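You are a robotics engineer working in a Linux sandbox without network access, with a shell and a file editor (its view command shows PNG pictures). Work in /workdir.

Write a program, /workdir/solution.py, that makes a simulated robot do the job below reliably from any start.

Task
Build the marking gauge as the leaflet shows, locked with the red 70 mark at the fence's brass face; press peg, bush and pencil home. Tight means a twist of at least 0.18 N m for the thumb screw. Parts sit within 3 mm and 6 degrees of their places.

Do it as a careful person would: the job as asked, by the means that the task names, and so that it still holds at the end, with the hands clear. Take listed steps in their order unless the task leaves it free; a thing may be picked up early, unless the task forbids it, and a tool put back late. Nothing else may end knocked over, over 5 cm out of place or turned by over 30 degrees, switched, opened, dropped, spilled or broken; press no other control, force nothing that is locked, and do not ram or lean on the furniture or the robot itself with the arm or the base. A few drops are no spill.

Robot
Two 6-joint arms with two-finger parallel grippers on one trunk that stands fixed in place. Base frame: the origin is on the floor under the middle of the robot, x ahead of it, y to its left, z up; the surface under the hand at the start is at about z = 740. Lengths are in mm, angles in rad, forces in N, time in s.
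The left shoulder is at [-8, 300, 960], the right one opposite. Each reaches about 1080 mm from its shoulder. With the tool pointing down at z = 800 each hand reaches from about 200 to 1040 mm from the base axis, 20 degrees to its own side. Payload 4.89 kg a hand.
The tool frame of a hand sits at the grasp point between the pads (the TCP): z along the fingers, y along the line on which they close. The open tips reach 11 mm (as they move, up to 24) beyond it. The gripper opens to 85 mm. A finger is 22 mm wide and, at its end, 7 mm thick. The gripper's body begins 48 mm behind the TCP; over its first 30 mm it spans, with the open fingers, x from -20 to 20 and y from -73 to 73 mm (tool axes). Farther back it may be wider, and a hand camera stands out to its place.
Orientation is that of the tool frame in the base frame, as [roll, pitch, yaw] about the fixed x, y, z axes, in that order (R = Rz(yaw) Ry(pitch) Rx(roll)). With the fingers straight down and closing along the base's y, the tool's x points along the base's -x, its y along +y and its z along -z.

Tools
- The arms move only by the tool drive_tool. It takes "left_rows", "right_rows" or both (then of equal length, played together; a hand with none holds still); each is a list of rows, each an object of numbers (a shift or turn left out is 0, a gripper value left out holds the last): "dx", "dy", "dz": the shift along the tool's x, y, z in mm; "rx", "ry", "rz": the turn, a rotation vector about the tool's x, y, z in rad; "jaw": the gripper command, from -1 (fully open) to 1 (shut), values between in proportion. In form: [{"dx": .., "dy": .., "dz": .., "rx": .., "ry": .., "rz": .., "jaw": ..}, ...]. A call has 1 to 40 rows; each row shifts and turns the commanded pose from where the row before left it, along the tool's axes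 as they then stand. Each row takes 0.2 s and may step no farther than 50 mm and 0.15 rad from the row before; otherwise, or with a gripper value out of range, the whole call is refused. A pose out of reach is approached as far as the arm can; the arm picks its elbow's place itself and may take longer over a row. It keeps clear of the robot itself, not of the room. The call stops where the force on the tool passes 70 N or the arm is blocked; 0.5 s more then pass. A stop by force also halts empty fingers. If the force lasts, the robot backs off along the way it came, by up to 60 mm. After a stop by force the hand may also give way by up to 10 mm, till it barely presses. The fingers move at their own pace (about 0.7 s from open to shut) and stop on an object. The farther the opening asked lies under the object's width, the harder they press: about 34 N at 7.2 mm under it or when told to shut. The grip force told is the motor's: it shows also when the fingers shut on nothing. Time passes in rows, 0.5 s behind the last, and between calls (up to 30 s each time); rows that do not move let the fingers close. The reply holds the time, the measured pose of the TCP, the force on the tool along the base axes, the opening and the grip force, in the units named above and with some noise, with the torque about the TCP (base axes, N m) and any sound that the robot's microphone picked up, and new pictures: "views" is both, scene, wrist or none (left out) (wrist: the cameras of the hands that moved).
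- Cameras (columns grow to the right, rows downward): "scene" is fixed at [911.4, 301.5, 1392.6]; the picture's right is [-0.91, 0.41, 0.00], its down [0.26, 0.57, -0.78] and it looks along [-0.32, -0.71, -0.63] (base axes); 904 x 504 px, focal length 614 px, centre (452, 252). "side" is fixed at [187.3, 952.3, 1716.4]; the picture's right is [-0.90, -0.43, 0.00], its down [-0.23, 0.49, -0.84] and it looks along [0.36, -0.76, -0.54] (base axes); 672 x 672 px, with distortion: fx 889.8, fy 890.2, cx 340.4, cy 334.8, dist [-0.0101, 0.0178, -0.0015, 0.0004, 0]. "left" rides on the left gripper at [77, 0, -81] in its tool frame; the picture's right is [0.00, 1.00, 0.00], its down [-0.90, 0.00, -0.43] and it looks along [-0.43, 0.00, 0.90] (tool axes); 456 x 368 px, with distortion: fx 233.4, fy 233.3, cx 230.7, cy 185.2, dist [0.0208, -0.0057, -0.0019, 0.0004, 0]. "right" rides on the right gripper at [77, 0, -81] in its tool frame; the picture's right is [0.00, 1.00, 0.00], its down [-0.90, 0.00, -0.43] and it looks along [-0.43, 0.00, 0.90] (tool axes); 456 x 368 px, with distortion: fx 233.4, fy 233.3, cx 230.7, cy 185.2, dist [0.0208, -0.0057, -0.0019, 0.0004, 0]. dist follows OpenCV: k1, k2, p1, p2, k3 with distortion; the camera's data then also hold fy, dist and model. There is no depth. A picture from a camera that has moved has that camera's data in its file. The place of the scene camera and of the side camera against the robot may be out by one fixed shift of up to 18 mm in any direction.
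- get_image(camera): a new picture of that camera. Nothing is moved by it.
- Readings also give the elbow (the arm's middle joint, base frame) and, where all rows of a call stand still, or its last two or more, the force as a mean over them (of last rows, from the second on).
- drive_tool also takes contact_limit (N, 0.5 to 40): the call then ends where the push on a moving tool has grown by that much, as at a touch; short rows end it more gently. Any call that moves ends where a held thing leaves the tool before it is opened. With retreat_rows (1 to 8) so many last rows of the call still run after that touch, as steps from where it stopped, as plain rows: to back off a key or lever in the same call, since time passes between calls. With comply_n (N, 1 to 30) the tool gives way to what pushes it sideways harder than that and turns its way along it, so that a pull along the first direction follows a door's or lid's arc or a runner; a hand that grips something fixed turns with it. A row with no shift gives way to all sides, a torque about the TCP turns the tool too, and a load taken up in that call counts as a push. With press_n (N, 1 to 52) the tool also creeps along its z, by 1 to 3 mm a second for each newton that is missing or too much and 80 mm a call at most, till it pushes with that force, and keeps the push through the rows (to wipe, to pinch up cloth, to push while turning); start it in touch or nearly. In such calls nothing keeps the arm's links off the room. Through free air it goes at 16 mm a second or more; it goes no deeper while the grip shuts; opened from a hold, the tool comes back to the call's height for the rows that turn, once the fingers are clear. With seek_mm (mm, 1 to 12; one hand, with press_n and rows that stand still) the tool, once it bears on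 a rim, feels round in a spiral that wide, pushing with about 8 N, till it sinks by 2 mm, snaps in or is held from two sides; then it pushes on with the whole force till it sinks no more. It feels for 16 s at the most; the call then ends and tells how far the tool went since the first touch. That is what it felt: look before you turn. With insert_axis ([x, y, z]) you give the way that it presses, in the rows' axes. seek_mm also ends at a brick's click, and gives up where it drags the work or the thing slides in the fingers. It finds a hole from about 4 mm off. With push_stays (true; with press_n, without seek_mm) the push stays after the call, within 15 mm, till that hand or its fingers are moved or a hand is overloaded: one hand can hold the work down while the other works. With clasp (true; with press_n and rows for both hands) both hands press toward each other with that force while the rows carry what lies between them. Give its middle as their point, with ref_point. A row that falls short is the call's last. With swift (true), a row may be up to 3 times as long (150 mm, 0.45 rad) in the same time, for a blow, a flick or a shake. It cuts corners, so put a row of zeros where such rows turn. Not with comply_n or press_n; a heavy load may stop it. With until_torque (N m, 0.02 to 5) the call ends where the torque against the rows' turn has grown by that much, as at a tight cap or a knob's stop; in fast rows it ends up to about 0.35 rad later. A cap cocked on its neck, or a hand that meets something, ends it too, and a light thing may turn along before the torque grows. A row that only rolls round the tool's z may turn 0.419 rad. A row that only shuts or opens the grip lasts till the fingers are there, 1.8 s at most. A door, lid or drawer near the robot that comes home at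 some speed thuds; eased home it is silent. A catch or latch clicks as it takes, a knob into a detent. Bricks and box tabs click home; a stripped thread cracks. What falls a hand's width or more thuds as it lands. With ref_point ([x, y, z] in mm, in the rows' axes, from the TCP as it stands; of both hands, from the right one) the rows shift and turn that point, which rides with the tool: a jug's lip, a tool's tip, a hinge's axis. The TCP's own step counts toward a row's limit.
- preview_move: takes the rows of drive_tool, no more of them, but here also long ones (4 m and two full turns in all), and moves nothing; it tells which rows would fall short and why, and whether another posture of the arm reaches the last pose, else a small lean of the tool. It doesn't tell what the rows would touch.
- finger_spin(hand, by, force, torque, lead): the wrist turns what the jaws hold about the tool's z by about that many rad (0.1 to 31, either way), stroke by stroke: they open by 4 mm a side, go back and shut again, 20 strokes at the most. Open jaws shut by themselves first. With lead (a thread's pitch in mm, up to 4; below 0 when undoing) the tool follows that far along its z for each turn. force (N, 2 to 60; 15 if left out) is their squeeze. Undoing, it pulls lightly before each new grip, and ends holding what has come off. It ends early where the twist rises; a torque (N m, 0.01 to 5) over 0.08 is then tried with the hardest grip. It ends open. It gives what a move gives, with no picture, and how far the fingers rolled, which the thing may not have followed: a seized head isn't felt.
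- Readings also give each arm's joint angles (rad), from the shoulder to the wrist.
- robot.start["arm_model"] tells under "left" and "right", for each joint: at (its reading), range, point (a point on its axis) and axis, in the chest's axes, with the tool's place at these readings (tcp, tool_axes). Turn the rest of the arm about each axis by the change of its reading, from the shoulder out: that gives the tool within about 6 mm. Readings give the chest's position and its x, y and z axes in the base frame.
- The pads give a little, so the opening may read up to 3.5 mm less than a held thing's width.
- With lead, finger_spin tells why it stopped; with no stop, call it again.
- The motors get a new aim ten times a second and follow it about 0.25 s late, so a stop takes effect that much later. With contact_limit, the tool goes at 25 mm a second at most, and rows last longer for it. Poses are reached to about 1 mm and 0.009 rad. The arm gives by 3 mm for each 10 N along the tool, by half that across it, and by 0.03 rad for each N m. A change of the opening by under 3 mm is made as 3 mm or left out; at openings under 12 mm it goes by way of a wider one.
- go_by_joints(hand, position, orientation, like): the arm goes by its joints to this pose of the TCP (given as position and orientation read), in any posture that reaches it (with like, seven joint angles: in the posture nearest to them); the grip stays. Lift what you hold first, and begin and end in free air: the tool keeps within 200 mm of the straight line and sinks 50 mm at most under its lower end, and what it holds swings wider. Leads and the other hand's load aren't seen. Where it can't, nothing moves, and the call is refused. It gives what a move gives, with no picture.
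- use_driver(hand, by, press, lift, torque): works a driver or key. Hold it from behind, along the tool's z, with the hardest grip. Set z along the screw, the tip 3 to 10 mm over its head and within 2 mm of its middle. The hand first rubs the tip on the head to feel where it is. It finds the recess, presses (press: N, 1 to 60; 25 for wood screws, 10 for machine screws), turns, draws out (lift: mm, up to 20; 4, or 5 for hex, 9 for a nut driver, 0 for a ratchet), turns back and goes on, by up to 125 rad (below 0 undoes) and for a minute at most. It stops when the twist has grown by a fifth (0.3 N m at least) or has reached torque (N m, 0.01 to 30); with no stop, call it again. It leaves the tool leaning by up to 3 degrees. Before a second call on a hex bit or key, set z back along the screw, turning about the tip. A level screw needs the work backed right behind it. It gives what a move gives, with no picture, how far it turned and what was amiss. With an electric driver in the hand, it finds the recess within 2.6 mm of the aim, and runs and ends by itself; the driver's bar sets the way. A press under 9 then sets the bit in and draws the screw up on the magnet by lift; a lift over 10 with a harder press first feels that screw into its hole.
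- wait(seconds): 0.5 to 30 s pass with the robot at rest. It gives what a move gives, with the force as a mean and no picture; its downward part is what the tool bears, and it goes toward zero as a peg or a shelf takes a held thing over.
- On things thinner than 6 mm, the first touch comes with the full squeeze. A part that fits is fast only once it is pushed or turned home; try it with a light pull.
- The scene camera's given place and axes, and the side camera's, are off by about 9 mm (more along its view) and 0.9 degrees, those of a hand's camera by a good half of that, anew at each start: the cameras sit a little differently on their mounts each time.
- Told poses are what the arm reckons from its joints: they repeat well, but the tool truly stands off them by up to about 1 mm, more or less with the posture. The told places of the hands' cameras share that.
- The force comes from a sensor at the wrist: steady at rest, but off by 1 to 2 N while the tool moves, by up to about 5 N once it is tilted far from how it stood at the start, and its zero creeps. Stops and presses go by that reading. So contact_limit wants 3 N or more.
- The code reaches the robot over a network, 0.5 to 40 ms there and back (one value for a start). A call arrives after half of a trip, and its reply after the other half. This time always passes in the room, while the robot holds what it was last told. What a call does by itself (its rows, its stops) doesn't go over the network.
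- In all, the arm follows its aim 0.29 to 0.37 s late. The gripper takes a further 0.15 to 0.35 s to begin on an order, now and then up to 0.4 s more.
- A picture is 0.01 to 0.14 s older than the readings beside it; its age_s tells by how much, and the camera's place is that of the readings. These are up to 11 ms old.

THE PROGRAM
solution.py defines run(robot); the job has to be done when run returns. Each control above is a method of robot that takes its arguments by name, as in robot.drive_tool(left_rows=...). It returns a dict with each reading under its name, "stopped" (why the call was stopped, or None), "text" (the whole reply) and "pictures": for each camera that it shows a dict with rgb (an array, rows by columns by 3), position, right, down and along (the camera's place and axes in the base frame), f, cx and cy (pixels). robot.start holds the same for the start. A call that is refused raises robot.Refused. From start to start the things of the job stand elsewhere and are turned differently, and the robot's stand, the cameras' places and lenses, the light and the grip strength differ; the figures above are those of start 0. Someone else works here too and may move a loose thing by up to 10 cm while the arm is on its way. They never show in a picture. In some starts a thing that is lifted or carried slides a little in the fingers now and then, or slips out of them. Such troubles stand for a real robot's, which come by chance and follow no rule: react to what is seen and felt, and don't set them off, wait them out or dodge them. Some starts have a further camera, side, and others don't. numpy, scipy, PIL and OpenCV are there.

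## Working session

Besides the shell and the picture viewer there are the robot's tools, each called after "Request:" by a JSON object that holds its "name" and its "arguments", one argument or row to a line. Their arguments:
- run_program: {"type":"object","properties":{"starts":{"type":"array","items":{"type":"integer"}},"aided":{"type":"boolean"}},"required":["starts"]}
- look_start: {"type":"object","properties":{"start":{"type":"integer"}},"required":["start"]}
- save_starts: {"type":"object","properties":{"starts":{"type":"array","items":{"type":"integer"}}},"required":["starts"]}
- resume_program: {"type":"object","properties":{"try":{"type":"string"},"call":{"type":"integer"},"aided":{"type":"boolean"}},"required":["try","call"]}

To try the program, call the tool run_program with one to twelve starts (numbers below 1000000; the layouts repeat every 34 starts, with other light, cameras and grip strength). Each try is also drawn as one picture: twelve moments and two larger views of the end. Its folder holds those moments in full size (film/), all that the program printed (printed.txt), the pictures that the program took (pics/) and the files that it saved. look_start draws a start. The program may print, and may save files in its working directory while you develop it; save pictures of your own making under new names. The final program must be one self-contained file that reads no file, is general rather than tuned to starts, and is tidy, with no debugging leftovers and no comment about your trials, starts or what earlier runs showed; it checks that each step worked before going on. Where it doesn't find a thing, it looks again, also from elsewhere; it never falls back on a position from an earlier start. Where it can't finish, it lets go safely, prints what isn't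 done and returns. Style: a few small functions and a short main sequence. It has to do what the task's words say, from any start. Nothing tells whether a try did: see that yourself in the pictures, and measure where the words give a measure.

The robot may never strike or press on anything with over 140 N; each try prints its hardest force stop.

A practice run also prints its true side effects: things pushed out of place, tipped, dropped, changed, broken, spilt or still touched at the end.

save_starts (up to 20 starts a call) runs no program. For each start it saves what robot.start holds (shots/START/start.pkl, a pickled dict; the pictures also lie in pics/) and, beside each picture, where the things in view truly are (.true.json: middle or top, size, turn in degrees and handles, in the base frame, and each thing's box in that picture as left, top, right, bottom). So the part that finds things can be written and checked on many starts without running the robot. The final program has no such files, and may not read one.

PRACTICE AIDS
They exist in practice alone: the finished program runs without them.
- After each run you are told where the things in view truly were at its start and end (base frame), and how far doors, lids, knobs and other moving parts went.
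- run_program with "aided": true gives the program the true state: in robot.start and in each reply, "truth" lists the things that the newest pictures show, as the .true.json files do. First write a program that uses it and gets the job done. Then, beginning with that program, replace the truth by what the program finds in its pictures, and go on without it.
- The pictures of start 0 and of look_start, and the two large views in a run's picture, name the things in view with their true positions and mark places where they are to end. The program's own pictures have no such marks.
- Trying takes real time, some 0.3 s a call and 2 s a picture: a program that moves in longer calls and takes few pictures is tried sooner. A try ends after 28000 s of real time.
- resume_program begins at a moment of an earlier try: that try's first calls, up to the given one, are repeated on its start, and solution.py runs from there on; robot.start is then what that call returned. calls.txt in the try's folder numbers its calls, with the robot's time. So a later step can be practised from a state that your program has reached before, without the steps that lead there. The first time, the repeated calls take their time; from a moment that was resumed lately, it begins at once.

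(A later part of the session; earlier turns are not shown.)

View /workdir/runs/053_start215/film.png

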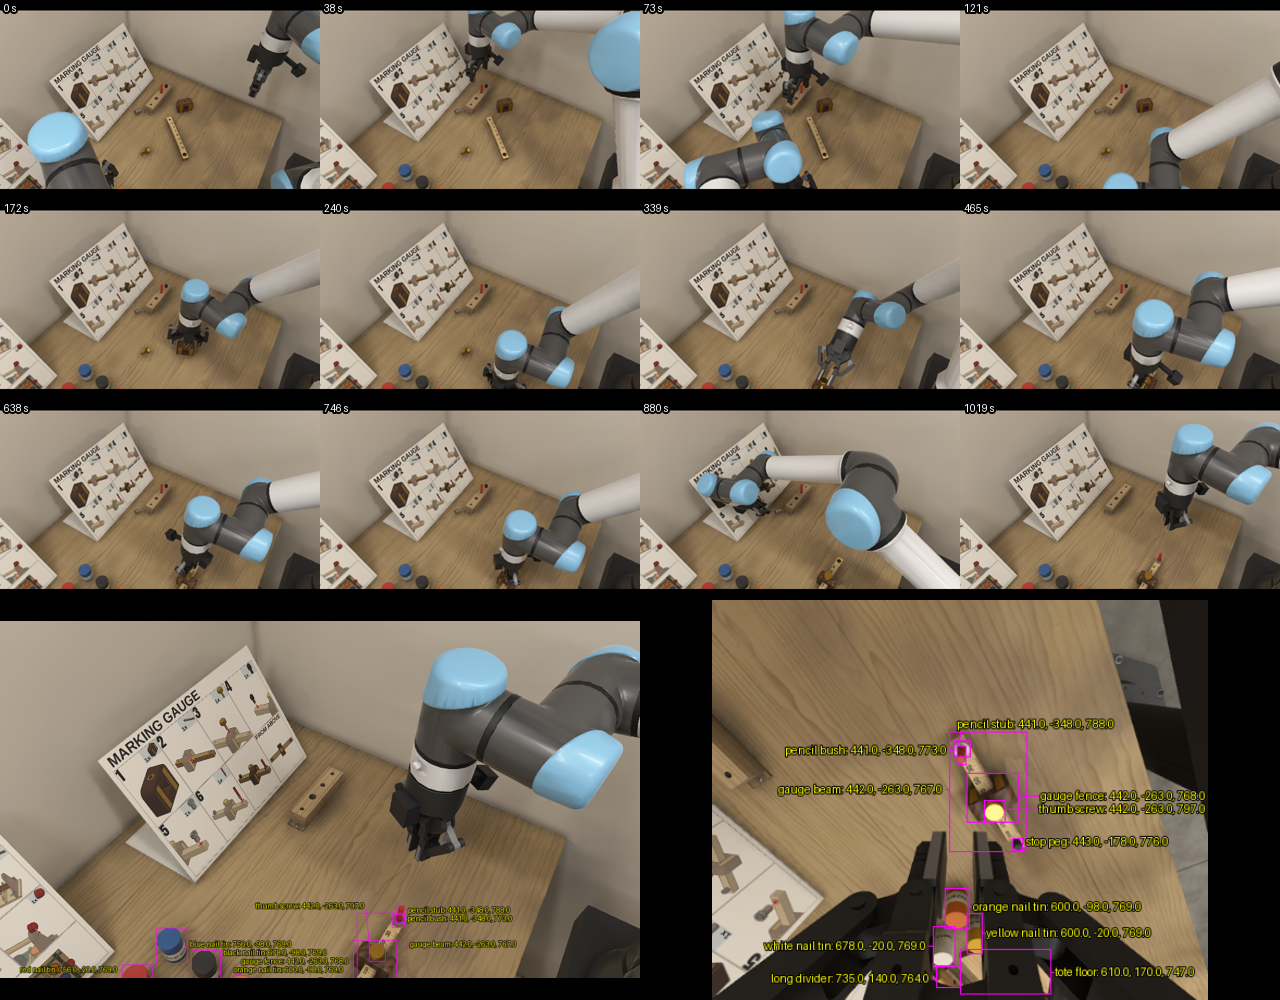

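Request:
{"name": "run_program", "arguments": {
  "starts": [218,219,220,221,222,223,224,225,226,227,228,229]
}}

```text
start 218: the program ran to its end; ended at 688 s after 442 calls; force stops 0; side effects: none; picture: runs/054_start218/film.png
truly, at the start (base frame, mm): gauge fence middle [513.0, -419.0, 768.0], turned 113.0 degrees; gauge beam middle [593.0, -129.0, 749.0], turned 178.0 degrees; thumb screw middle [726.0, -246.0, 753.0], turned -121.0 degrees; stop peg middle [735.0, -453.0, 775.0], turned -90.0 degrees; pencil bush middle [802.0, -297.0, 750.0], turned -139.0 degrees; pencil stub middle [734.0, -410.0, 786.0], turned -90.0 degrees; orange nail tin middle [600.0, 52.0, 769.0], turned -113.0 degrees; black nail tin middle [678.0, 52.0, 769.0], turned -79.0 degrees; yellow nail tin middle [600.0, 130.0, 769.0], turned -130.0 degrees; handle knob middle [530.0, 90.0, 751.0], turned -90.0 degrees; white nail tin middle [678.0, 130.0, 769.0], turned -96.0 degrees; blue nail tin middle [756.0, 52.0, 769.0], turned -45.0 degrees; red nail tin middle [756.0, 130.0, 769.0], turned -62.0 degrees
truly, at the end (base frame, mm): gauge fence middle [443.0, -233.0, 768.0], turned -90.0 degrees; gauge beam middle [443.0, -234.0, 767.0], turned -90.0 degrees; thumb screw middle [443.0, -233.0, 797.0], turned -142.0 degrees; stop peg middle [443.0, -149.0, 776.0], turned -101.0 degrees; pencil bush middle [443.0, -319.0, 773.0], turned 98.0 degrees; pencil stub middle [443.0, -319.0, 788.0], turned -179.0 degrees; handle knob middle [530.0, 90.0, 751.0], turned -90.0 degrees; orange nail tin middle [600.0, 52.0, 769.0], turned -113.0 degrees; yellow nail tin middle [600.0, 130.0, 769.0], turned -130.0 degrees; black nail tin middle [678.0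, 52.0, 769.0], turned -79.0 degrees; white nail tin middle [678.0, 130.0, 769.0], turned -96.0 degrees; blue nail tin middle [756.0, 52.0, 769.0], turned -45.0 degrees; red nail tin middle [756.0, 130.0, 769.0], turned -62.0 degrees
Mishap: the fence is not where it was.
Mishap: the peg has slipped out of the fingers.
Mishap: the bush has slipped out of the fingers.

start 219: the program ran to its end; ended at 556 s after 351 calls; force stops 0; side effects: none; picture: runs/054_start219/film.png
truly, at the start (base frame, mm): gauge fence middle [601.0, -299.0, 768.0], turned 125.0 degrees; gauge beam middle [790.0, -71.0, 749.0], turned 29.0 degrees; thumb screw middle [745.0, -172.0, 753.0], turned -45.0 degrees; stop peg middle [835.0, -453.0, 775.0], turned -90.0 degrees; pencil bush middle [807.0, -291.0, 749.0], turned 114.0 degrees; pencil stub middle [834.0, -410.0, 786.0], turned -90.0 degrees; handle knob middle [630.0, 90.0, 751.0], turned -90.0 degrees; orange nail tin middle [700.0, 52.0, 769.0], turned -113.0 degrees; yellow nail tin middle [700.0, 130.0, 769.0], turned -130.0 degrees
truly, at the end (base frame, mm): gauge fence middle [545.0, -231.0, 768.0], turned -90.0 degrees; gauge beam middle [545.0, -232.0, 767.0], turned -90.0 degrees; thumb screw middle [545.0, -231.0, 797.0], turned 129.0 degrees; stop peg middle [545.0, -147.0, 776.0], turned 30.0 degrees; pencil bush middle [545.0, -317.0, 773.0], turned -166.0 degrees; pencil stub middle [545.0, -317.0, 788.0], turned -171.0 degrees; orange nail tin middle [700.0, 52.0, 769.0], turned -113.0 degrees; handle knob middle [630.0, 90.0, 751.0], turned -90.0 degrees; yellow nail tin middle [700.0, 130.0, 769.0], turned -130.0 degrees; black nail tin middle [778.0, 52.0, 769.0],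 turned -79.0 degrees; white nail tin middle [778.0, 130.0, 769.0], turned -96.0 degrees; blue nail tin middle [856.0, 52.0, 769.0], turned -45.0 degrees; red nail tin middle [856.0, 130.0, 769.0], turned -62.0 degrees

start 220: the program ran to its end; ended at 535 s after 330 calls; force stops 0; side effects: none; picture: runs/054_start220/film.png
truly, at the start (base frame, mm): gauge fence middle [609.0, -265.0, 768.0], turned 108.0 degrees; gauge beam middle [697.0, -110.0, 749.0], turned 111.0 degrees; thumb screw middle [639.0, -413.0, 753.0], turned -87.0 degrees; stop peg middle [785.0, -453.0, 775.0], turned -90.0 degrees; pencil bush middle [709.0, -438.0, 750.0], turned -57.0 degrees; pencil stub middle [784.0, -410.0, 786.0], turned -90.0 degrees; handle knob middle [580.0, 90.0, 751.0], turned -90.0 degrees; orange nail tin middle [650.0, 52.0, 769.0], turned -113.0 degrees
truly, at the end (base frame, mm): gauge fence middle [493.0, -231.0, 768.0], turned -90.0 degrees; gauge beam middle [493.0, -232.0, 767.0], turned -90.0 degrees; thumb screw middle [493.0, -231.0, 797.0], turned 131.0 degrees; stop peg middle [494.0, -147.0, 776.0], turned 30.0 degrees; pencil bush middle [493.0, -317.0, 773.0], turned 136.0 degrees; pencil stub middle [493.0, -317.0, 788.0], turned 174.0 degrees; orange nail tin middle [650.0, 52.0, 769.0], turned -113.0 degrees; handle knob middle [580.0, 90.0, 751.0], turned -90.0 degrees; yellow nail tin middle [650.0, 130.0, 769.0], turned -130.0 degrees; black nail tin middle [728.0, 52.0, 769.0], turned -79.0 degrees; white nail tin middle [728.0, 130.0, 769.0], turned -96.0 degrees; blue nail tin middle [806.0, 52.0, 769.0], turned -45.0 degrees; red nail tin middle [806.0, 130.0, 769.0], turned -62.0 degrees

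start 221: the program ran to its end; ended at 982 s after 635 calls; force stops 0; side effects: none; picture: runs/054_start221/film.png
truly, at the start (base frame, mm): gauge fence middle [584.0, -279.0, 768.0], turned 171.0 degrees; gauge beam middle [801.0, -197.0, 749.0], turned 54.0 degrees; thumb screw middle [707.0, -385.0, 753.0], turned 97.0 degrees; stop peg middle [785.0, -503.0, 775.0], turned -90.0 degrees; pencil bush middle [690.0, -232.0, 750.0], turned 148.0 degrees; pencil stub middle [784.0, -460.0, 786.0], turned -90.0 degrees; orange nail tin middle [650.0, 2.0, 769.0], turned -113.0 degrees; handle knob middle [580.0, 40.0, 751.0], turned -90.0 degrees; yellow nail tin middle [650.0, 80.0, 769.0], turned -130.0 degrees; black nail tin middle [728.0, 2.0, 769.0], turned -79.0 degrees; white nail tin middle [728.0, 80.0, 769.0], turned -96.0 degrees; blue nail tin middle [806.0, 2.0, 769.0], turned -45.0 degrees; red nail tin middle [806.0, 80.0, 769.0], turned -62.0 degrees; tote floor middle [660.0, 270.0, 747.0], turned -90.0 degrees
truly, at the end (base frame, mm): gauge fence middle [496.0, -232.0, 768.0], turned -90.0 degrees; gauge beam middle [496.0, -233.0, 767.0], turned -90.0 degrees; thumb screw middle [496.0, -232.0, 797.0], turned 142.0 degrees; stop peg middle [497.0, -148.0, 776.0], turned 30.0 degrees; pencil bush middle [496.0, -318.0, 773.0], turned -125.0 degrees; pencil stub middle [496.0, -318.0, 788.0], turned 30.0 degrees; handle knob middle [580.0, 40.0, 751.0], turned -90.0 degrees; orange nail tin middle [650.0, 2.0, 769.0], turned -113.0 degrees; yellow nail tin middle [650.0, 80.0, 769.0], turned -130.0 degrees; black nail tin middle [728.0, 2.0, 769.0], turned -79.0 degrees; white nail tin middle [728.0, 80.0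, 769.0], turned -96.0 degrees; blue nail tin middle [806.0, 2.0, 769.0], turned -45.0 degrees; red nail tin middle [806.0, 80.0, 769.0], turned -62.0 degrees; tote floor middle [660.0, 270.0, 747.0], turned -90.0 degrees
Mishap: the beam has slipped out of the fingers.
Mishap: the fence is not where it was.
Mishap: the beam has slipped out of the fingers.
Mishap: the fence stands the other way round.
Mishap: the beam is not where it was.
Mishap: the bush is not where it was.
Mishap: the pencil has slipped out of the fingers.
Mishap: the pencil is not in its hole.

start 222: the program ran to its end; ended at 785 s after 524 calls; force stops 0; side effects: nt knob was pushed out of place; nt tin50 was pushed out of place; picture: runs/054_start222/film.png
truly, at the start (base frame, mm): gauge fence middle [621.0, -526.0, 768.0], turned -107.0 degrees; gauge beam middle [714.0, -327.0, 749.0], turned 65.0 degrees; thumb screw middle [540.0, -475.0, 753.0], turned 94.0 degrees; stop peg middle [735.0, -603.0, 775.0], turned -90.0 degrees; pencil bush middle [664.0, -339.0, 749.0], turned 165.0 degrees; pencil stub middle [734.0, -560.0, 786.0], turned -90.0 degrees; handle knob middle [530.0, -60.0, 751.0], turned -90.0 degrees; orange nail tin middle [600.0, -98.0, 769.0], turned -113.0 degrees; yellow nail tin middle [600.0, -20.0, 769.0], turned -130.0 degrees; black nail tin middle [678.0, -98.0, 769.0], turned -79.0 degrees; white nail tin middle [678.0, -20.0, 769.0], turned -96.0 degrees; blue nail tin middle [756.0, -98.0, 769.0], turned -45.0 degrees; red nail tin middle [756.0, -20.0, 769.0], turned -62.0 degrees; tote floor middle [610.0, 170.0, 747.0], turned -90.0 degrees
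truly, at the end (base frame, mm): gauge fence middle [445.0, -227.0, 768.0], turned -93.0 degrees; gauge beam middle [445.0, -228.0, 767.0], turned -93.0 degrees; thumb screw middle [445.0, -227.0, 797.0], turned -112.0 degrees; stop peg middle [449.0, -143.0, 776.0], turned 12.0 degrees; pencil bush middle [441.0, -313.0, 773.0], turned -154.0 degrees; pencil stub middle [441.0, -313.0, 788.0], turned -95.0 degrees; orange nail tin middle [382.0, -67.0, 769.0], turned -23.0 degrees; handle knob middle [507.0, -42.0, 751.0], turned -148.0 degrees; yellow nail tin middle [600.0, -20.0, 769.0], turned -130.0 degrees; black nail tin middle [676.0, -91.0, 769.0], turned -89.0 degrees; white nail tin middle [678.0, -20.0, 769.0], turned -96.0 degrees; blue nail tin middle [756.0, -98.0, 769.0], turned -45.0 degrees; tote floor middle [610.0, 170.0, 747.0], turned -90.0 degrees; long divider middle [735.0, 140.0, 764.0], turned -90.0 degrees; tote side middle [775.0, 140.0, 764.0], turned -90.0 degrees; tote side middle [815.0, 140.0, 764.0], turned -90.0 degrees
Mishap: the beam is not where it was.
Mishap: the fence stands the other way round.
Mishap: the beam is not in the fingers.
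Mishap: the beam is not in the fingers.
Mishap: the beam is not where it was.

start 223: the program ran to its end; ended at 516 s after 338 calls; force stops 0; side effects: none; picture: runs/054_start223/film.png
truly, at the start (base frame, mm): gauge fence middle [626.0, -225.0, 768.0], turned 78.0 degrees; gauge beam middle [683.0, -85.0, 749.0], turned 162.0 degrees; thumb screw middle [606.0, -444.0, 753.0], turned -27.0 degrees; stop peg middle [735.0, -503.0, 775.0], turned -90.0 degrees; pencil bush middle [643.0, -319.0, 750.0], turned 30.0 degrees; pencil stub middle [734.0, -460.0, 786.0], turned -90.0 degrees; orange nail tin middle [600.0, 2.0, 769.0], turned -113.0 degrees; yellow nail tin middle [600.0, 80.0, 769.0], turned -130.0 degrees; black nail tin middle [678.0, 2.0, 769.0], turned -79.0 degrees; handle knob middle [530.0, 40.0, 751.0], turned -90.0 degrees; white nail tin middle [678.0, 80.0, 769.0], turned -96.0 degrees; blue nail tin middle [756.0, 2.0, 769.0], turned -45.0 degrees; red nail tin middle [756.0, 80.0, 769.0], turned -62.0 degrees; tote floor middle [610.0, 270.0, 747.0], turned -90.0 degrees; long divider middle [735.0, 240.0, 764.0], turned -90.0 degrees
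truly, at the end (base frame, mm): gauge fence middle [445.0, -232.0, 768.0], turned -88.0 degrees; gauge beam middle [445.0, -231.0, 767.0], turned -88.0 degrees; thumb screw middle [445.0, -232.0, 797.0], turned -138.0 degrees; stop peg middle [442.0, -147.0, 776.0], turned 33.0 degrees; pencil bush middle [448.0, -316.0, 773.0], turned 138.0 degrees; pencil stub middle [448.0, -316.0, 788.0], turned -66.0 degrees; handle knob middle [530.0, 40.0, 751.0], turned -90.0 degrees; orange nail tin middle [600.0, 2.0, 769.0], turned -113.0 degrees; yellow nail tin middle [600.0, 80.0, 769.0], turned -130.0 degrees; black nail tin middle [678.0, 2.0, 769.0], turned -79.0 degrees; white nail tin middle [678.0, 80.0, 769.0], turned -96.0 degrees; blue nail tin middle [756.0, 2.0, 769.0], turned -45.0 degrees; red nail tin middle [756.0, 80.0, 769.0], turned -62.0 degrees; tote floor middle [610.0, 270.0, 747.0], turned -90.0 degrees

start 224: the program ran to its end; ended at 814 s after 530 calls; force stops 0; side effects: none; picture: runs/054_start224/film.png
truly, at the start (base frame, mm): gauge fence middle [568.0, -324.0, 768.0], turned -41.0 degrees; gauge beam middle [578.0, -443.0, 749.0], turned -13.0 degrees; thumb screw middle [777.0, -573.0, 753.0], turned 91.0 degrees; stop peg middle [735.0, -503.0, 775.0], turned -90.0 degrees; pencil bush middle [680.0, -191.0, 750.0], turned 178.0 degrees; pencil stub middle [734.0, -460.0, 786.0], turned -90.0 degrees; orange nail tin middle [600.0, 2.0, 769.0], turned -113.0 degrees; handle knob middle [530.0, 40.0, 751.0], turned -90.0 degrees; yellow nail tin middle [600.0, 80.0, 769.0], turned -130.0 degrees; black nail tin middle [678.0, 2.0, 769.0], turned -79.0 degrees; white nail tin middle [678.0, 80.0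, 769.0], turned -96.0 degrees; blue nail tin middle [756.0, 2.0, 769.0], turned -45.0 degrees; red nail tin middle [756.0, 80.0, 769.0], turned -62.0 degrees
truly, at the end (base frame, mm): gauge fence middle [443.0, -235.0, 768.0], turned -90.0 degrees; gauge beam middle [443.0, -236.0, 767.0], turned -89.0 degrees; thumb screw middle [443.0, -235.0, 797.0], turned 13.0 degrees; stop peg middle [442.0, -151.0, 776.0], turned -145.0 degrees; pencil bush middle [444.0, -321.0, 773.0], turned 134.0 degrees; pencil stub middle [444.0, -321.0, 788.0], turned -19.0 degrees; handle knob middle [530.0, 40.0, 751.0], turned -90.0 degrees; orange nail tin middle [600.0, 2.0, 769.0], turned -113.0 degrees; yellow nail tin middle [600.0, 80.0, 769.0], turned -130.0 degrees; black nail tin middle [678.0, 2.0, 769.0], turned -79.0 degrees; white nail tin middle [678.0, 80.0, 769.0], turned -96.0 degrees; blue nail tin middle [756.0, 2.0, 769.0], turned -45.0 degrees; red nail tin middle [756.0, 80.0, 769.0], turned -62.0 degrees; tote floor middle [610.0, 270.0, 747.0], turned -90.0 degrees
Mishap: the beam is not where it was.
Mishap: the screw has slipped out of the fingers.
Mishap: the peg has slipped out of the fingers.
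Mishap: the peg has slipped out of the fingers.
Mishap: the bush has slipped out of the fingers.

start 225: the program ran to its end; ended at 710 s after 484 calls; force stops 0; side effects: none; picture: runs/054_start225/film.png
truly, at the start (base frame, mm): gauge fence middle [814.0, -235.0, 768.0], turned -55.0 degrees; gauge beam middle [820.0, -427.0, 749.0], turned 88.0 degrees; thumb screw middle [910.0, -59.0, 753.0], turned -30.0 degrees; stop peg middle [885.0, -453.0, 775.0], turned -90.0 degrees; pencil bush middle [798.0, -122.0, 750.0], turned 17.0 degrees; pencil stub middle [884.0, -411.0, 786.0], turned -90.0 degrees; handle knob middle [680.0, 90.0, 751.0], turned -90.0 degrees; yellow nail tin middle [750.0, 130.0, 769.0], turned -130.0 degrees; orange nail tin middle [750.0, 52.0, 769.0], turned -113.0 degrees; white nail tin middle [828.0, 130.0, 769.0], turned -96.0 degrees; black nail tin middle [828.0, 52.0, 769.0], turned -79.0 degrees; tote floor middle [760.0, 320.0, 747.0], turned -90.0 degrees
truly, at the end (base frame, mm): gauge fence middle [596.0, -234.0, 768.0], turned -92.0 degrees; gauge beam middle [596.0, -235.0, 767.0], turned -92.0 degrees; thumb screw middle [596.0, -234.0, 797.0], turned 148.0 degrees; stop peg middle [599.0, -150.0, 776.0], turned 29.0 degrees; pencil bush middle [593.0, -320.0, 773.0], turned -33.0 degrees; pencil stub middle [593.0, -320.0, 788.0], turned -172.0 degrees; orange nail tin middle [750.0, 52.0, 769.0], turned -113.0 degrees; handle knob middle [680.0, 90.0, 751.0], turned -90.0 degrees; yellow nail tin middle [750.0, 130.0, 769.0], turned -130.0 degrees; black nail tin middle [828.0, 52.0, 769.0], turned -79.0 degrees; white nail tin middle [828.0, 130.0, 769.0], turned -96.0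 degrees; blue nail tin middle [906.0, 52.0, 769.0], turned -45.0 degrees
Mishap: the screw has slipped out of the fingers.
Mishap: the screw has slipped out of the fingers.
Mishap: the screw has slipped out of the fingers.
Mishap: the bush has slipped out of the fingers.
Mishap: the bush has slipped out of the fingers.

start 226: the program ran to its end; ended at 583 s after 363 calls; force stops 0; side effects: none; picture: runs/054_start226/film.png
truly, at the start (base frame, mm): gauge fence middle [595.0, -352.0, 768.0], turned 31.0 degrees; gauge beam middle [679.0, -166.0, 749.0], turned -75.0 degrees; thumb screw middle [578.0, -503.0, 753.0], turned -133.0 degrees; stop peg middle [785.0, -453.0, 775.0], turned -90.0 degrees; pencil bush middle [603.0, -141.0, 750.0], turned -77.0 degrees; pencil stub middle [784.0, -410.0, 786.0], turned -90.0 degrees; orange nail tin middle [650.0, 52.0, 769.0], turned -113.0 degrees; handle knob middle [580.0, 90.0, 751.0], turned -90.0 degrees; black nail tin middle [728.0, 52.0, 769.0], turned -79.0 degrees; yellow nail tin middle [650.0, 130.0, 769.0], turned -130.0 degrees; white nail tin middle [728.0, 130.0, 769.0], turned -96.0 degrees; blue nail tin middle [806.0, 52.0, 769.0], turned -45.0 degrees; red nail tin middle [806.0, 130.0, 769.0], turned -62.0 degrees
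truly, at the end (base frame, mm): gauge fence middle [494.0, -231.0, 768.0], turned -91.0 degrees; gauge beam middle [494.0, -232.0, 767.0], turned -91.0 degrees; thumb screw middle [494.0, -231.0, 797.0], turned 119.0 degrees; stop peg middle [495.0, -147.0, 776.0], turned 29.0 degrees; pencil bush middle [493.0, -317.0, 773.0], turned 103.0 degrees; pencil stub middle [493.0, -317.0, 788.0], turned -179.0 degrees; orange nail tin middle [650.0, 52.0, 769.0], turned -113.0 degrees; handle knob middle [580.0, 90.0, 751.0], turned -90.0 degrees; yellow nail tin middle [650.0, 130.0, 769.0], turned -130.0 degrees; black nail tin middle [728.0, 52.0, 769.0], turned -79.0 degrees; white nail tin middle [728.0, 130.0, 769.0], turned -96.0 degrees; blue nail tin middle [806.0, 52.0, 769.0], turned -45.0 degrees

start 227: the program ran to its end; ended at 594 s after 356 calls; force stops 0; side effects: none; picture: runs/054_start227/film.png
truly, at the start (base frame, mm): gauge fence middle [742.0, -224.0, 768.0], turned -140.0 degrees; gauge beam middle [707.0, -61.0, 749.0], turned 12.0 degrees; thumb screw middle [835.0, -437.0, 753.0], turned -143.0 degrees; stop peg middle [785.0, -453.0, 775.0], turned -90.0 degrees; pencil bush middle [846.0, -487.0, 750.0], turned -40.0 degrees; pencil stub middle [784.0, -410.0, 786.0], turned -90.0 degrees; handle knob middle [580.0, 90.0, 751.0], turned -90.0 degrees; orange nail tin middle [650.0, 52.0, 769.0], turned -113.0 degrees; yellow nail tin middle [650.0, 130.0, 769.0], turned -130.0 degrees; black nail tin middle [728.0, 52.0, 769.0], turned -79.0 degrees; white nail tin middle [728.0, 130.0, 769.0], turned -96.0 degrees
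truly, at the end (base frame, mm): gauge fence middle [494.0, -233.0, 768.0], turned -90.0 degrees; gauge beam middle [494.0, -233.0, 767.0], turned -90.0 degrees; thumb screw middle [494.0, -233.0, 797.0], turned 135.0 degrees; stop peg middle [494.0, -148.0, 776.0], turned 31.0 degrees; pencil bush middle [494.0, -318.0, 773.0], turned -6.0 degrees; pencil stub middle [494.0, -318.0, 788.0], turned -175.0 degrees; orange nail tin middle [650.0, 52.0, 769.0], turned -113.0 degrees; handle knob middle [580.0, 90.0, 751.0], turned -90.0 degrees; yellow nail tin middle [650.0, 130.0, 769.0], turned -130.0 degrees; black nail tin middle [728.0, 52.0, 769.0], turned -79.0 degrees; white nail tin middle [728.0, 130.0, 769.0], turned -96.0 degrees; blue nail tin middle [806.0, 52.0, 769.0], turned -45.0 degrees; red nail tin middle [806.0, 130.0, 769.0], turned -62.0 degrees

start 228: the program ran to its end; ended at 596 s after 394 calls; force stops 0; side effects: none; picture: runs/054_start228/film.png
truly, at the start (base frame, mm): gauge fence middle [736.0, -328.0, 768.0], turned 80.0 degrees; gauge beam middle [602.0, -248.0, 749.0], turned -121.0 degrees; thumb screw middle [574.0, -472.0, 753.0], turned -142.0 degrees; stop peg middle [735.0, -553.0, 775.0], turned -90.0 degrees; pencil bush middle [626.0, -492.0, 750.0], turned -139.0 degrees; pencil stub middle [734.0, -510.0, 786.0], turned -90.0 degrees; orange nail tin middle [600.0, -48.0, 769.0], turned -113.0 degrees; handle knob middle [530.0, -10.0, 751.0], turned -90.0 degrees; yellow nail tin middle [600.0, 30.0, 769.0], turned -130.0 degrees; black nail tin middle [678.0, -48.0, 769.0], turned -79.0 degrees; white nail tin middle [678.0, 30.0, 769.0], turned -96.0 degrees; blue nail tin middle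 [756.0, -48.0, 769.0], turned -45.0 degrees
truly, at the end (base frame, mm): gauge fence middle [445.0, -236.0, 768.0], turned -91.0 degrees; gauge beam middle [445.0, -236.0, 767.0], turned -91.0 degrees; thumb screw middle [445.0, -236.0, 797.0], turned -139.0 degrees; stop peg middle [446.0, -151.0, 776.0], turned 13.0 degrees; pencil bush middle [444.0, -321.0, 773.0], turned 88.0 degrees; pencil stub middle [444.0, -321.0, 788.0], turned -91.0 degrees; handle knob middle [530.0, -10.0, 751.0], turned -90.0 degrees; orange nail tin middle [600.0, -48.0, 769.0], turned -113.0 degrees; yellow nail tin middle [600.0, 30.0, 769.0], turned -130.0 degrees; black nail tin middle [678.0, -48.0, 769.0], turned -79.0 degrees; white nail tin middle [678.0, 30.0, 769.0], turned -96.0 degrees; blue nail tin middle [756.0, -48.0, 769.0], turned -45.0 degrees; red nail tin middle [756.0, 30.0, 769.0], turned -62.0 degrees; tote floor middle [610.0, 220.0, 747.0], turned -90.0 degrees; long divider middle [735.0, 190.0, 764.0], turned -90.0 degrees; tote side middle [775.0, 190.0, 764.0], turned -90.0 degrees
Mishap: the bush has slipped out of the fingers.
Mishap: the bush has slipped out of the fingers.

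start 229: the program ran to its end; ended at 574 s after 378 calls; force stops 0; side effects: none; picture: runs/054_start229/film.png
truly, at the start (base frame, mm): gauge fence middle [619.0, -181.0, 768.0], turned 163.0 degrees; gauge beam middle [732.0, -116.0, 749.0], turned -123.0 degrees; thumb screw middle [695.0, -312.0, 753.0], turned 160.0 degrees; stop peg middle [785.0, -453.0, 775.0], turned -90.0 degrees; pencil bush middle [701.0, -380.0, 750.0], turned -62.0 degrees; pencil stub middle [784.0, -411.0, 786.0], turned -90.0 degrees; handle knob middle [580.0, 90.0, 751.0], turned -90.0 degrees; orange nail tin middle [650.0, 52.0, 769.0], turned -113.0 degrees; yellow nail tin middle [650.0, 130.0, 769.0], turned -130.0 degrees; black nail tin middle [728.0, 52.0, 769.0], turned -79.0 degrees; white nail tin middle [728.0, 130.0, 769.0], turned -96.0 degrees
truly, at the end (base frame, mm): gauge fence middle [491.0, -231.0, 768.0], turned -90.0 degrees; gauge beam middle [492.0, -231.0, 767.0], turned -90.0 degrees; thumb screw middle [491.0, -231.0, 797.0], turned 131.0 degrees; stop peg middle [491.0, -146.0, 776.0], turned 30.0 degrees; pencil bush middle [492.0, -316.0, 773.0], turned 150.0 degrees; pencil stub middle [492.0, -316.0, 788.0], turned -173.0 degrees; handle knob middle [580.0, 90.0, 751.0], turned -90.0 degrees; orange nail tin middle [650.0, 52.0, 769.0], turned -113.0 degrees; yellow nail tin middle [650.0, 130.0, 769.0], turned -130.0 degrees; black nail tin middle [728.0, 52.0, 769.0], turned -79.0 degrees; white nail tin middle [728.0, 130.0, 769.0], turned -96.0 degrees; blue nail tin middle [806.0, 52.0, 769.0], turned -45.0 degrees; red nail tin middle [806.0, 130.0, 769.0], turned -62.0 degrees
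Mishap: the beam is not where it was.
```

```bash
cd /workdir && ls runs/054_start222 && cat runs/054_start222/printed.txt | head -50 && wc -l runs/054_start222/calls.txt && ls runs/054_start222/pics | wc -l
```

```text
calls.txt
film
film.png
pics
printed.txt
solution.py
Mishap: the beam is not where it was.
Mishap: the fence stands the other way round.
Mishap: the beam is not in the fingers.
Mishap: the beam is not in the fingers.
Mishap: the beam is not where it was.
524 runs/054_start222/calls.txt
234
```

View /workdir/runs/054_start222/film.png

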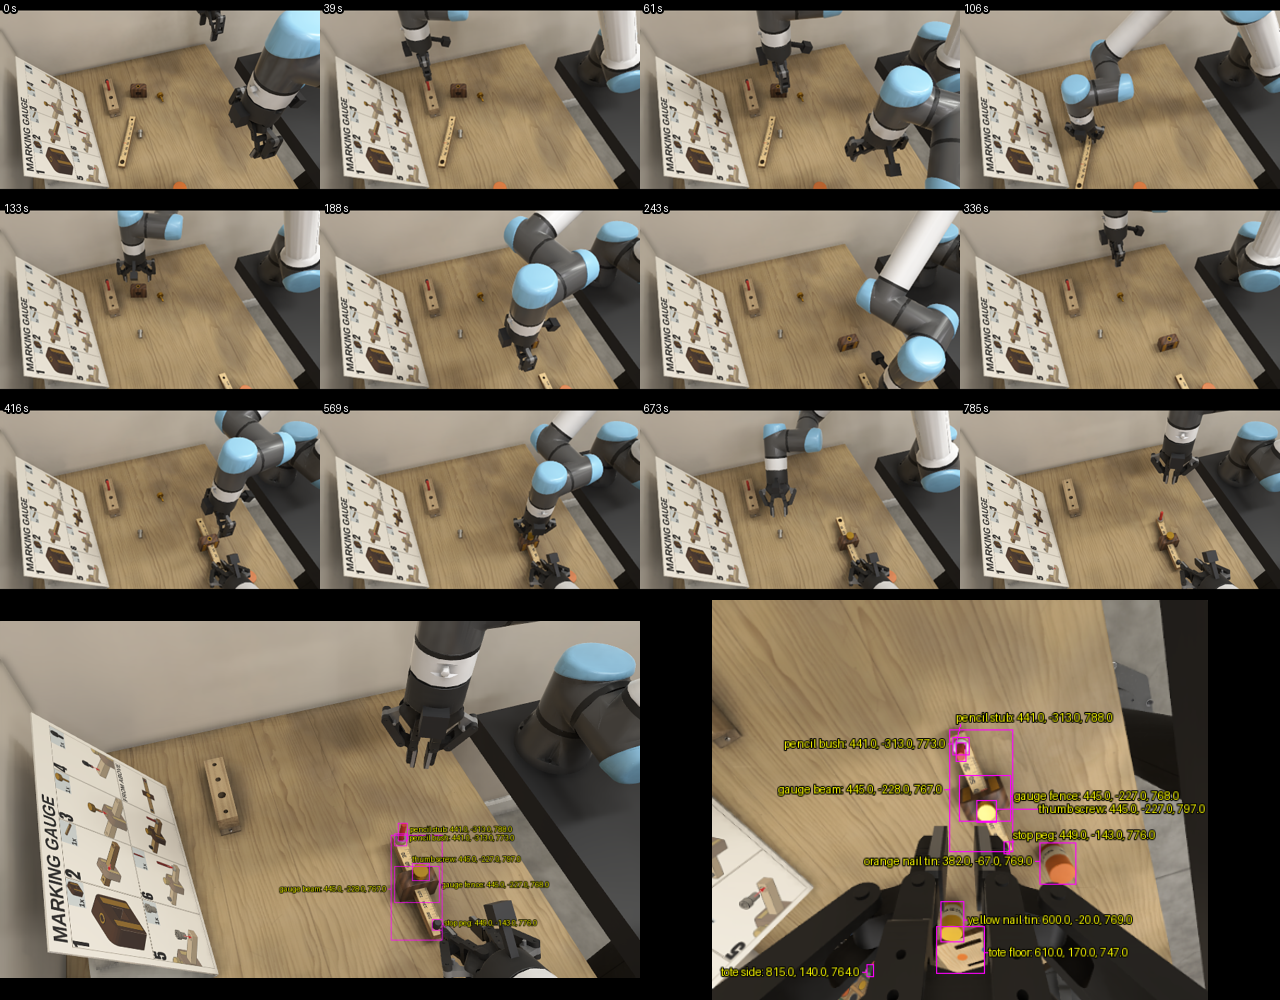

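```bash
cd /workdir && cat dev/p.py && ls runs/054_start222/pics | tr '\n' ' ' | cut -c1-3000; echo; sed -n 1,20p runs/054_start222/calls.txt | cut -c1-220
```

```text
# p.py run i j k ... : program's own pictures by index
import sys,glob
from PIL import Image,ImageDraw
fs=sorted(f for f in glob.glob(f'/workdir/runs/{sys.argv[1]}/pics/*.png') if 'scene' not in f and 'side' not in f)
a=sys.argv[2:]; sc=2 if 'big' in a else 1
ims=[]
for i in (int(x) for x in a if x!='big'):
    f=fs[i] if i<0 else [f for f in fs if int(f.split('/')[-1].split('_')[0])==i][0]
    im=Image.open(f).convert('RGB').resize((456*sc,368*sc),Image.BICUBIC); ImageDraw.Draw(im).text((4,4),f.split('/')[-1],fill=(255,0,0)); ims.append(im)
n=2 if sc==2 else 4; S=Image.new('RGB',(min(n,len(ims))*460*sc,-(-len(ims)//n)*370*sc))
for k,im in enumerate(ims): S.paste(im,(k%n*460*sc,k//n*370*sc))
S.save('/tmp/a.png')
000_left.json 000_left.png 000_right.json 000_right.png 000_scene.json 000_scene.png 000_side.json 000_side.png 005_right.json 005_right.png 007_right.json 007_right.png 010_right.json 010_right.png 012_right.json 012_right.png 014_right.json 014_right.png 017_right.json 017_right.png 019_right.json 019_right.png 022_right.json 022_right.png 025_right.json 025_right.png 028_right.json 028_right.png 030_right.json 030_right.png 032_right.json 032_right.png 035_right.json 035_right.png 037_right.json 037_right.png 039_right.json 039_right.png 042_right.json 042_right.png 044_right.json 044_right.png 046_right.json 046_right.png 052_left.json 052_left.png 054_left.json 054_left.png 057_left.json 057_left.png 059_left.json 059_left.png 061_left.json 061_left.png 064_left.json 064_left.png 066_left.json 066_left.png 069_left.json 069_left.png 075_right.json 075_right.png 094_right.json 094_right.png 110_right.json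 110_right.png 127_left.json 127_left.png 132_right.json 132_right.png 135_right.json 135_right.png 137_right.json 137_right.png 139_right.json 139_right.png 141_right.json 141_right.png 144_right.json 144_right.png 146_right.json 146_right.png 148_right.json 148_right.png 150_right.json 150_right.png 152_right.json 152_right.png 154_right.json 154_right.png 156_right.json 156_right.png 159_right.json 159_right.png 161_right.json 161_right.png 162_right.json 162_right.png 164_right.json 164_right.png 166_right.json 166_right.png 169_right.json 169_right.png 171_right.json 171_right.png 174_right.json 174_right.png 178_right.json 178_right.png 185_right.json 185_right.png 187_right.json 187_right.png 190_right.json 190_right.png 192_right.json 192_right.png 194_right.json 194_right.png 196_right.json 196_right.png 198_right.json 198_right.png 200_right.json 200_right.png 203_right.json 203_right.png 205_right.json 205_right.png 207_right.json 207_right.png 209_right.json 209_right.png 211_right.json 211_right.png 213_right.json 213_right.png 217_right.json 217_right.png 223_right.json 223_right.png 225_right.json 225_right.png 227_right.json 227_right.png 230_right.json 230_right.png 232_right.json 232_right.png 235_right.json 235_right.png 237_right.json 237_right.png 240_right.json 240_right.png 242_right.json 242_right.png 244_right.json 244_right.png 246_right.json 246_right.png 248_right.json 248_right.png 250_right.json 250_right.png 252_right.json 252_right.png 254_right.json 254_right.png 256_right.json 256_right.png 259_right.json 259_right.png 261_right.json 261_right.png 263_right.json 263_right.png 265_right.json 265_right.png 268_right.json 268_right.png 282_right.json 282_right.png 297_left.json 297_left.png 307_left.json 307_left.png 312_left.json 312_left.png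 320_right.json 320_right.png 323_right.json 323_right.png 343_right.json 343_right.png 363_right.json 363_right.png 373_left.json 373_left.png 380_left.json 380_left.png 387_left.json 387_left.png 395_left.json 395_left.png 401_left.json 401_left.png 408_left.json 408_left

1 2.6 s drive_tool
2 4.9 s drive_tool
3 7.7 s drive_tool
4 7.7 s get_image
5 12.4 s drive_tool
6 12.4 s get_image
7 13.7 s drive_tool
8 13.7 s get_image
9 16.6 s drive_tool
10 16.6 s get_image
11 18.2 s drive_tool
12 18.3 s get_image
13 20.1 s drive_tool
14 20.2 s get_image
15 23.0 s drive_tool
16 23.0 s get_image
17 25.9 s drive_tool
18 25.9 s get_image
19 31.4 s drive_tool
20 31.4 s get_image
```

```bash
cd /workdir && cat src/d_bench.py
```

```text
# ---------------------------------------------------------------- the bench

class Bench:
    """What is where, and how the hands get about between it."""
    LEAFLET_LEAN, CLUTTER_HEIGHT = 57 * DEG, 62
    LEFT_REST = (450, 300, 1050)

    def __init__(self, robot):
        self.robot = robot
        self.left, self.right = Arm(robot, 'left'), Arm(robot, 'right')
        self.left.other, self.right.other = self.right, self.left
        self.top = self.right.top
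        self.parts = {}       # where the parts were last seen or left
        self.mounted = {}     # those that ride on the beam, with their heights over their seats
        self.lost = set()     # those that have to be looked for
        self.tried = []       # the directions of the grips that have just missed
        self.planes = []      # wall and leaflet, as point and normal
        self.clutter = None   # the spots where other things stand

    def workplace(self):
        """Where the fence is to stand, with its brass face to the left."""
        return frame((self.parts['holder'][0, 3] - 290, -230, self.top + FENCE_TOP), Z * 90 * DEG)

    def seat(self, name, height=0):
        return self.pose('beam') @ frame(SEATS[name] + Z * height)

    def pose(self, name):
        if name in self.mounted:
            return self.seat(name, self.mounted[name])
        for arm in (self.left, self.right):
            if name in arm.load:
                return arm.pose @ arm.load[name]
        return self.parts[name]

    def covers(self, name):
        """The parts that may hide this one."""
        place = self.pose(name)[:3, 3] if name in self.parts else None
        return [(SHAPES[other], self.pose(other)) for other in self.parts if other != name
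                and (place is None or SHAPES[other].distance(self.pose(other), place[None]) < 110)]

    def space(self, balls, without=()):
        """How much room these balls have to spare."""
        points, radius = balls[:, :3], balls[:, 3]
        gaps = [] if 'bench' in without else [points[:, 2] - self.top - 1.5]
        gaps += [(points - point) @ normal - 2.5 - radius / 4 for point, normal in self.planes]
        gaps += [SHAPES[name].distance(self.pose(name), points) - 1.5 for name in self.parts if name not in without]
        if self.clutter:
            above = np.maximum(points[:, 2] - self.top - self.CLUTTER_HEIGHT, 0)
            gaps.append(np.hypot(self.clutter.query(points[:, :2], distance_upper_bound=100)[0], above) - 6)
        return (np.min(gaps, 0) - radius).min()

    def room(self, arm, tool, gap=None, load=None, without=(), limit=1):
        """How much room the arm and its load have to spare with the tool at this pose."""
        links, strain = arm.links(tool)
        if strain > limit:
            return -99
        body, other, without = np.vstack([arm.hand(tool, gap), links]), arm.other, (*arm.load, *without)
        beside = np.vstack([other.hand(), other.links(other.pose)[0]])
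        rooms = [self.space(body, without),
                 (cdist(body[:, :3], beside[:, :3]) - body[:, 3:] - beside[:, 3]).min() - 24]
        for name, pose in (arm.load if load is None else load).items():
            skin = carry(tool @ pose, SHAPES[name].skin)
            rooms.append(self.space(np.c_[skin, np.zeros(len(skin))], without))
        return min(rooms)

    def routes(self, arm, start, target):
        """Lists of stations between two poses, the lowest first. A load goes round things rather than over them."""
        x, y = self.parts['holder'][:2, 3]
        corners = box(np.r_[start[0, 3], x - np.arange(20, 400, 60)], y + np.arange(0, 480, 60), [0])
        corners = sorted(corners, key=lambda corner: cdist([corner], [start[:3, 3], target[:3, 3]]).sum())
        turns = [[start], [target], [start, target]] if arm.load else []
        detours = [[frame(corner, pose[:3, :3]) for pose in poses] for corner in corners for poses in turns]
        middle = down((x - 250, -230 * arm.inward, 0), arm.inward * 30 * DEG)
        yield []
        for ways in ([[], *detours], [[middle]]):
            for rise, way in itertools.product((0, 20, 45, 80, 120), ways):
                level = max(start[2, 3], target[2, 3]) + rise
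                yield [shifted(pose, Z * (level - pose[2, 3])) for pose in (start, *way, target)]

    def go(self, arm, target):
        """Takes the tool to the target by the lowest free way. Only near its ends may that be as narrow as they are."""
        def free(pose):
            near = [room - slack + np.linalg.norm((pose - end)[:2, 3]) / 10 for end, room in ends]
            return self.room(arm, pose, limit=limit + excess) > min(wish, *near)

        start = arm.aim
        limit = max(1, arm.links(start)[1], arm.links(target)[1])
        ends = [(end, self.room(arm, end, limit=limit)) for end in (start, target)]
        for wish, slack, excess in ((5 if arm.load else 12, 1, .005), (3, 3, .04)):
            for route in self.routes(arm, start, target):
                if all(free(pose) for a, b in zip([start, *route], [*route, target]) for pose in arm.line(a, b, 15)):
                    return arm.move(*route, target, step=22 if arm.load else 45)
        raise Trouble(f'no free way for the {arm.side} arm')

    def park(self, arm):
        self.go(arm, down(self.LEFT_REST if arm is self.left else (self.parts['holder'][0, 3] - 100, -380, 1000)))

    def explore(self):
        """Calibrates the cameras and finds the holder, the room's limits and all parts."""
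        left, right = self.left, self.right
        self.parts, self.planes, self.clutter = {}, [], None
        left.move(down(self.LEFT_REST))
        right.move(down((560, -300, 1010)))
        views = right.calibrate(560, -280, 0)
        self.top = left.top = right.top
        self.find_holder(views[-1:])
        views = self.scan()
        self.find_limits(views)
        self.park(right)
        x = self.parts['holder'][0, 3] - 270
        left.move(down((x, -100, 1000)))
        left.calibrate(x, -100, -30 * DEG)
        self.park(left)
        self.lost = {name for name in ('fence', 'beam', 'screw', 'bush') if not self.find(name, views)}

    def find_holder(self, views):
        for x, y in ((640, -330), (720, -400), (720, -240), (560, -400)):
            self.right.move(down((x, y, 1020)))
            views.append(self.right.look())
            holder, score = search('holder', views, self.top)
            if score > .5:
                self.parts['holder'] = righted('holder', holder, views)
                return
        raise Trouble('the holder is not found')

    def find_limits(self, views):
        """Measures the holder closely, and the wall, the leaflet and the other things around it."""
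        holder = self.parts['holder']
        holder = fit(SHAPES['holder'], holder, nearest(views, carry(holder, Y * HOLES['bush']), 3), ON_BENCH)
        self.parts = {'holder': holder, **{name: holder @ frame(Y * HOLES[name]) for name in ('peg', 'pencil')}}
        x, y = holder[:2, 3]
        point, way = border(views, level_grid((x - 280, x + 40), (y - 230, y - 50), self.top, 2)[:, ::-1])
        self.planes.append((point, np.cross(Z, way)))
        point, way = border(views, level_grid((x + 40, x + 200), (y + 40, y + 360), self.top, 2).swapaxes(0, 1))
        self.planes.append((point, np.cross(Z, way) * np.sin(self.LEAFLET_LEAN) + Z * np.cos(self.LEAFLET_LEAN)))
        grid = level_grid((x - 300, x + 100), (y + 475, y + 640), self.top, 3)
        self.clutter = cKDTree(grid[cv2.morphologyEx(covered(views, grid), cv2.MORPH_OPEN, np.ones((2, 2))) > 0, :2])

    def scan(self, places=None, aside=0):
        """Views from above. The places count from the holder, and by default cover the whole bench."""
        whole = [(dx, dy) for dx, way in ((-10, 1), (-190, -1), (-360, 1)) for dy in (80, 220, 360)[::way]]
        x, y, views = *self.parts['holder'][:2, 3], []
        for dx, dy in places or whole:
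            tool = down((x + dx - aside, y + dy + aside, self.top + 190))
            if self.room(self.right, tool) > 10:
                self.go(self.right, tool)
                views.append(self.right.look())
        return views

    def recover(self, name):
        """Looks for a lost part around its last place, and then everywhere."""
        x, y = (self.parts.get(name, self.parts['holder']) - self.parts['holder'])[:2, 3]
        around = [(min(x, -100) + dx, max(y, 130) + dy) for dx, dy in ((100, -50), (100, 50), (0, 50), (0, -50))]
        views = [self.right.look()] if self.tried else []   # the close view of a grip that has just missed
        for places, aside, enough in ((around, 0, .7), (None, 0, .62), (None, 70, .55)):
            views += self.scan(places, aside)
            if self.find(name, views, enough):
                return self.lost.discard(name)

    def trust(self, name, place):
        """How far a sighting of a part on the bench at this place is to be believed."""
        holder = self.parts['holder']
        x, y, _ = place - holder[:3, 3]
        beyond = y > 620 or any((place - point) @ normal < 0 for point, normal in self.planes)
        if beyond or SHAPES['holder'].distance(holder, place[None]) < 0:
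            return 0
        return .68 if y > 470 and x > -240 and name != 'fence' else 1   # the other things hold look-alikes

    def find(self, name, views, enough=.62):
        """Searches the views for a part on the bench, on top of another thing, or in one of its holes."""
        def on_top(place):
            return other.distance(pose, np.r_[place[:2], pose[2, 3]][None]) < 3

        shape, covers = SHAPES[name], [(SHAPES[other], self.pose(other)) for other in self.parts if other != name]
        found = [search(name, views, self.top, functools.partial(self.trust, name), covers)]
        for other, pose in covers:
            if shape.round and not other.round:
                found.append(search(name, views, carry(pose, other.points)[:, 2].max(), on_top, covers))
        holes = [self.parts['holder'] @ frame(Y * HOLES[name])] if name in ('peg', 'pencil') else []
        for pose in holes + ([self.seat(name, LOOSE.get(name, 0))] if self.mounted else []):
            if near := nearest(views, pose[:3, 3], 3):
                pose = fit(shape, pose, near, NEARBY, covers=covers)
                found.append((pose, likeness(shape, pose, near, covers)))
        pose, score = max(found, key=lambda option: option[1])
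        note('found', name, desc(name, pose), [round(float(option[1]), 2) for option in found]); truth(name)
        if score > enough:
            self.parts[name] = righted(name, pose, views)
            if self.mounted and np.linalg.norm((pose - self.seat(name))[:3, 3]) < 9 and pose[2, 2] > .9:
                self.mounted[name] = LOOSE.get(name, 0)
        return score > enough
```

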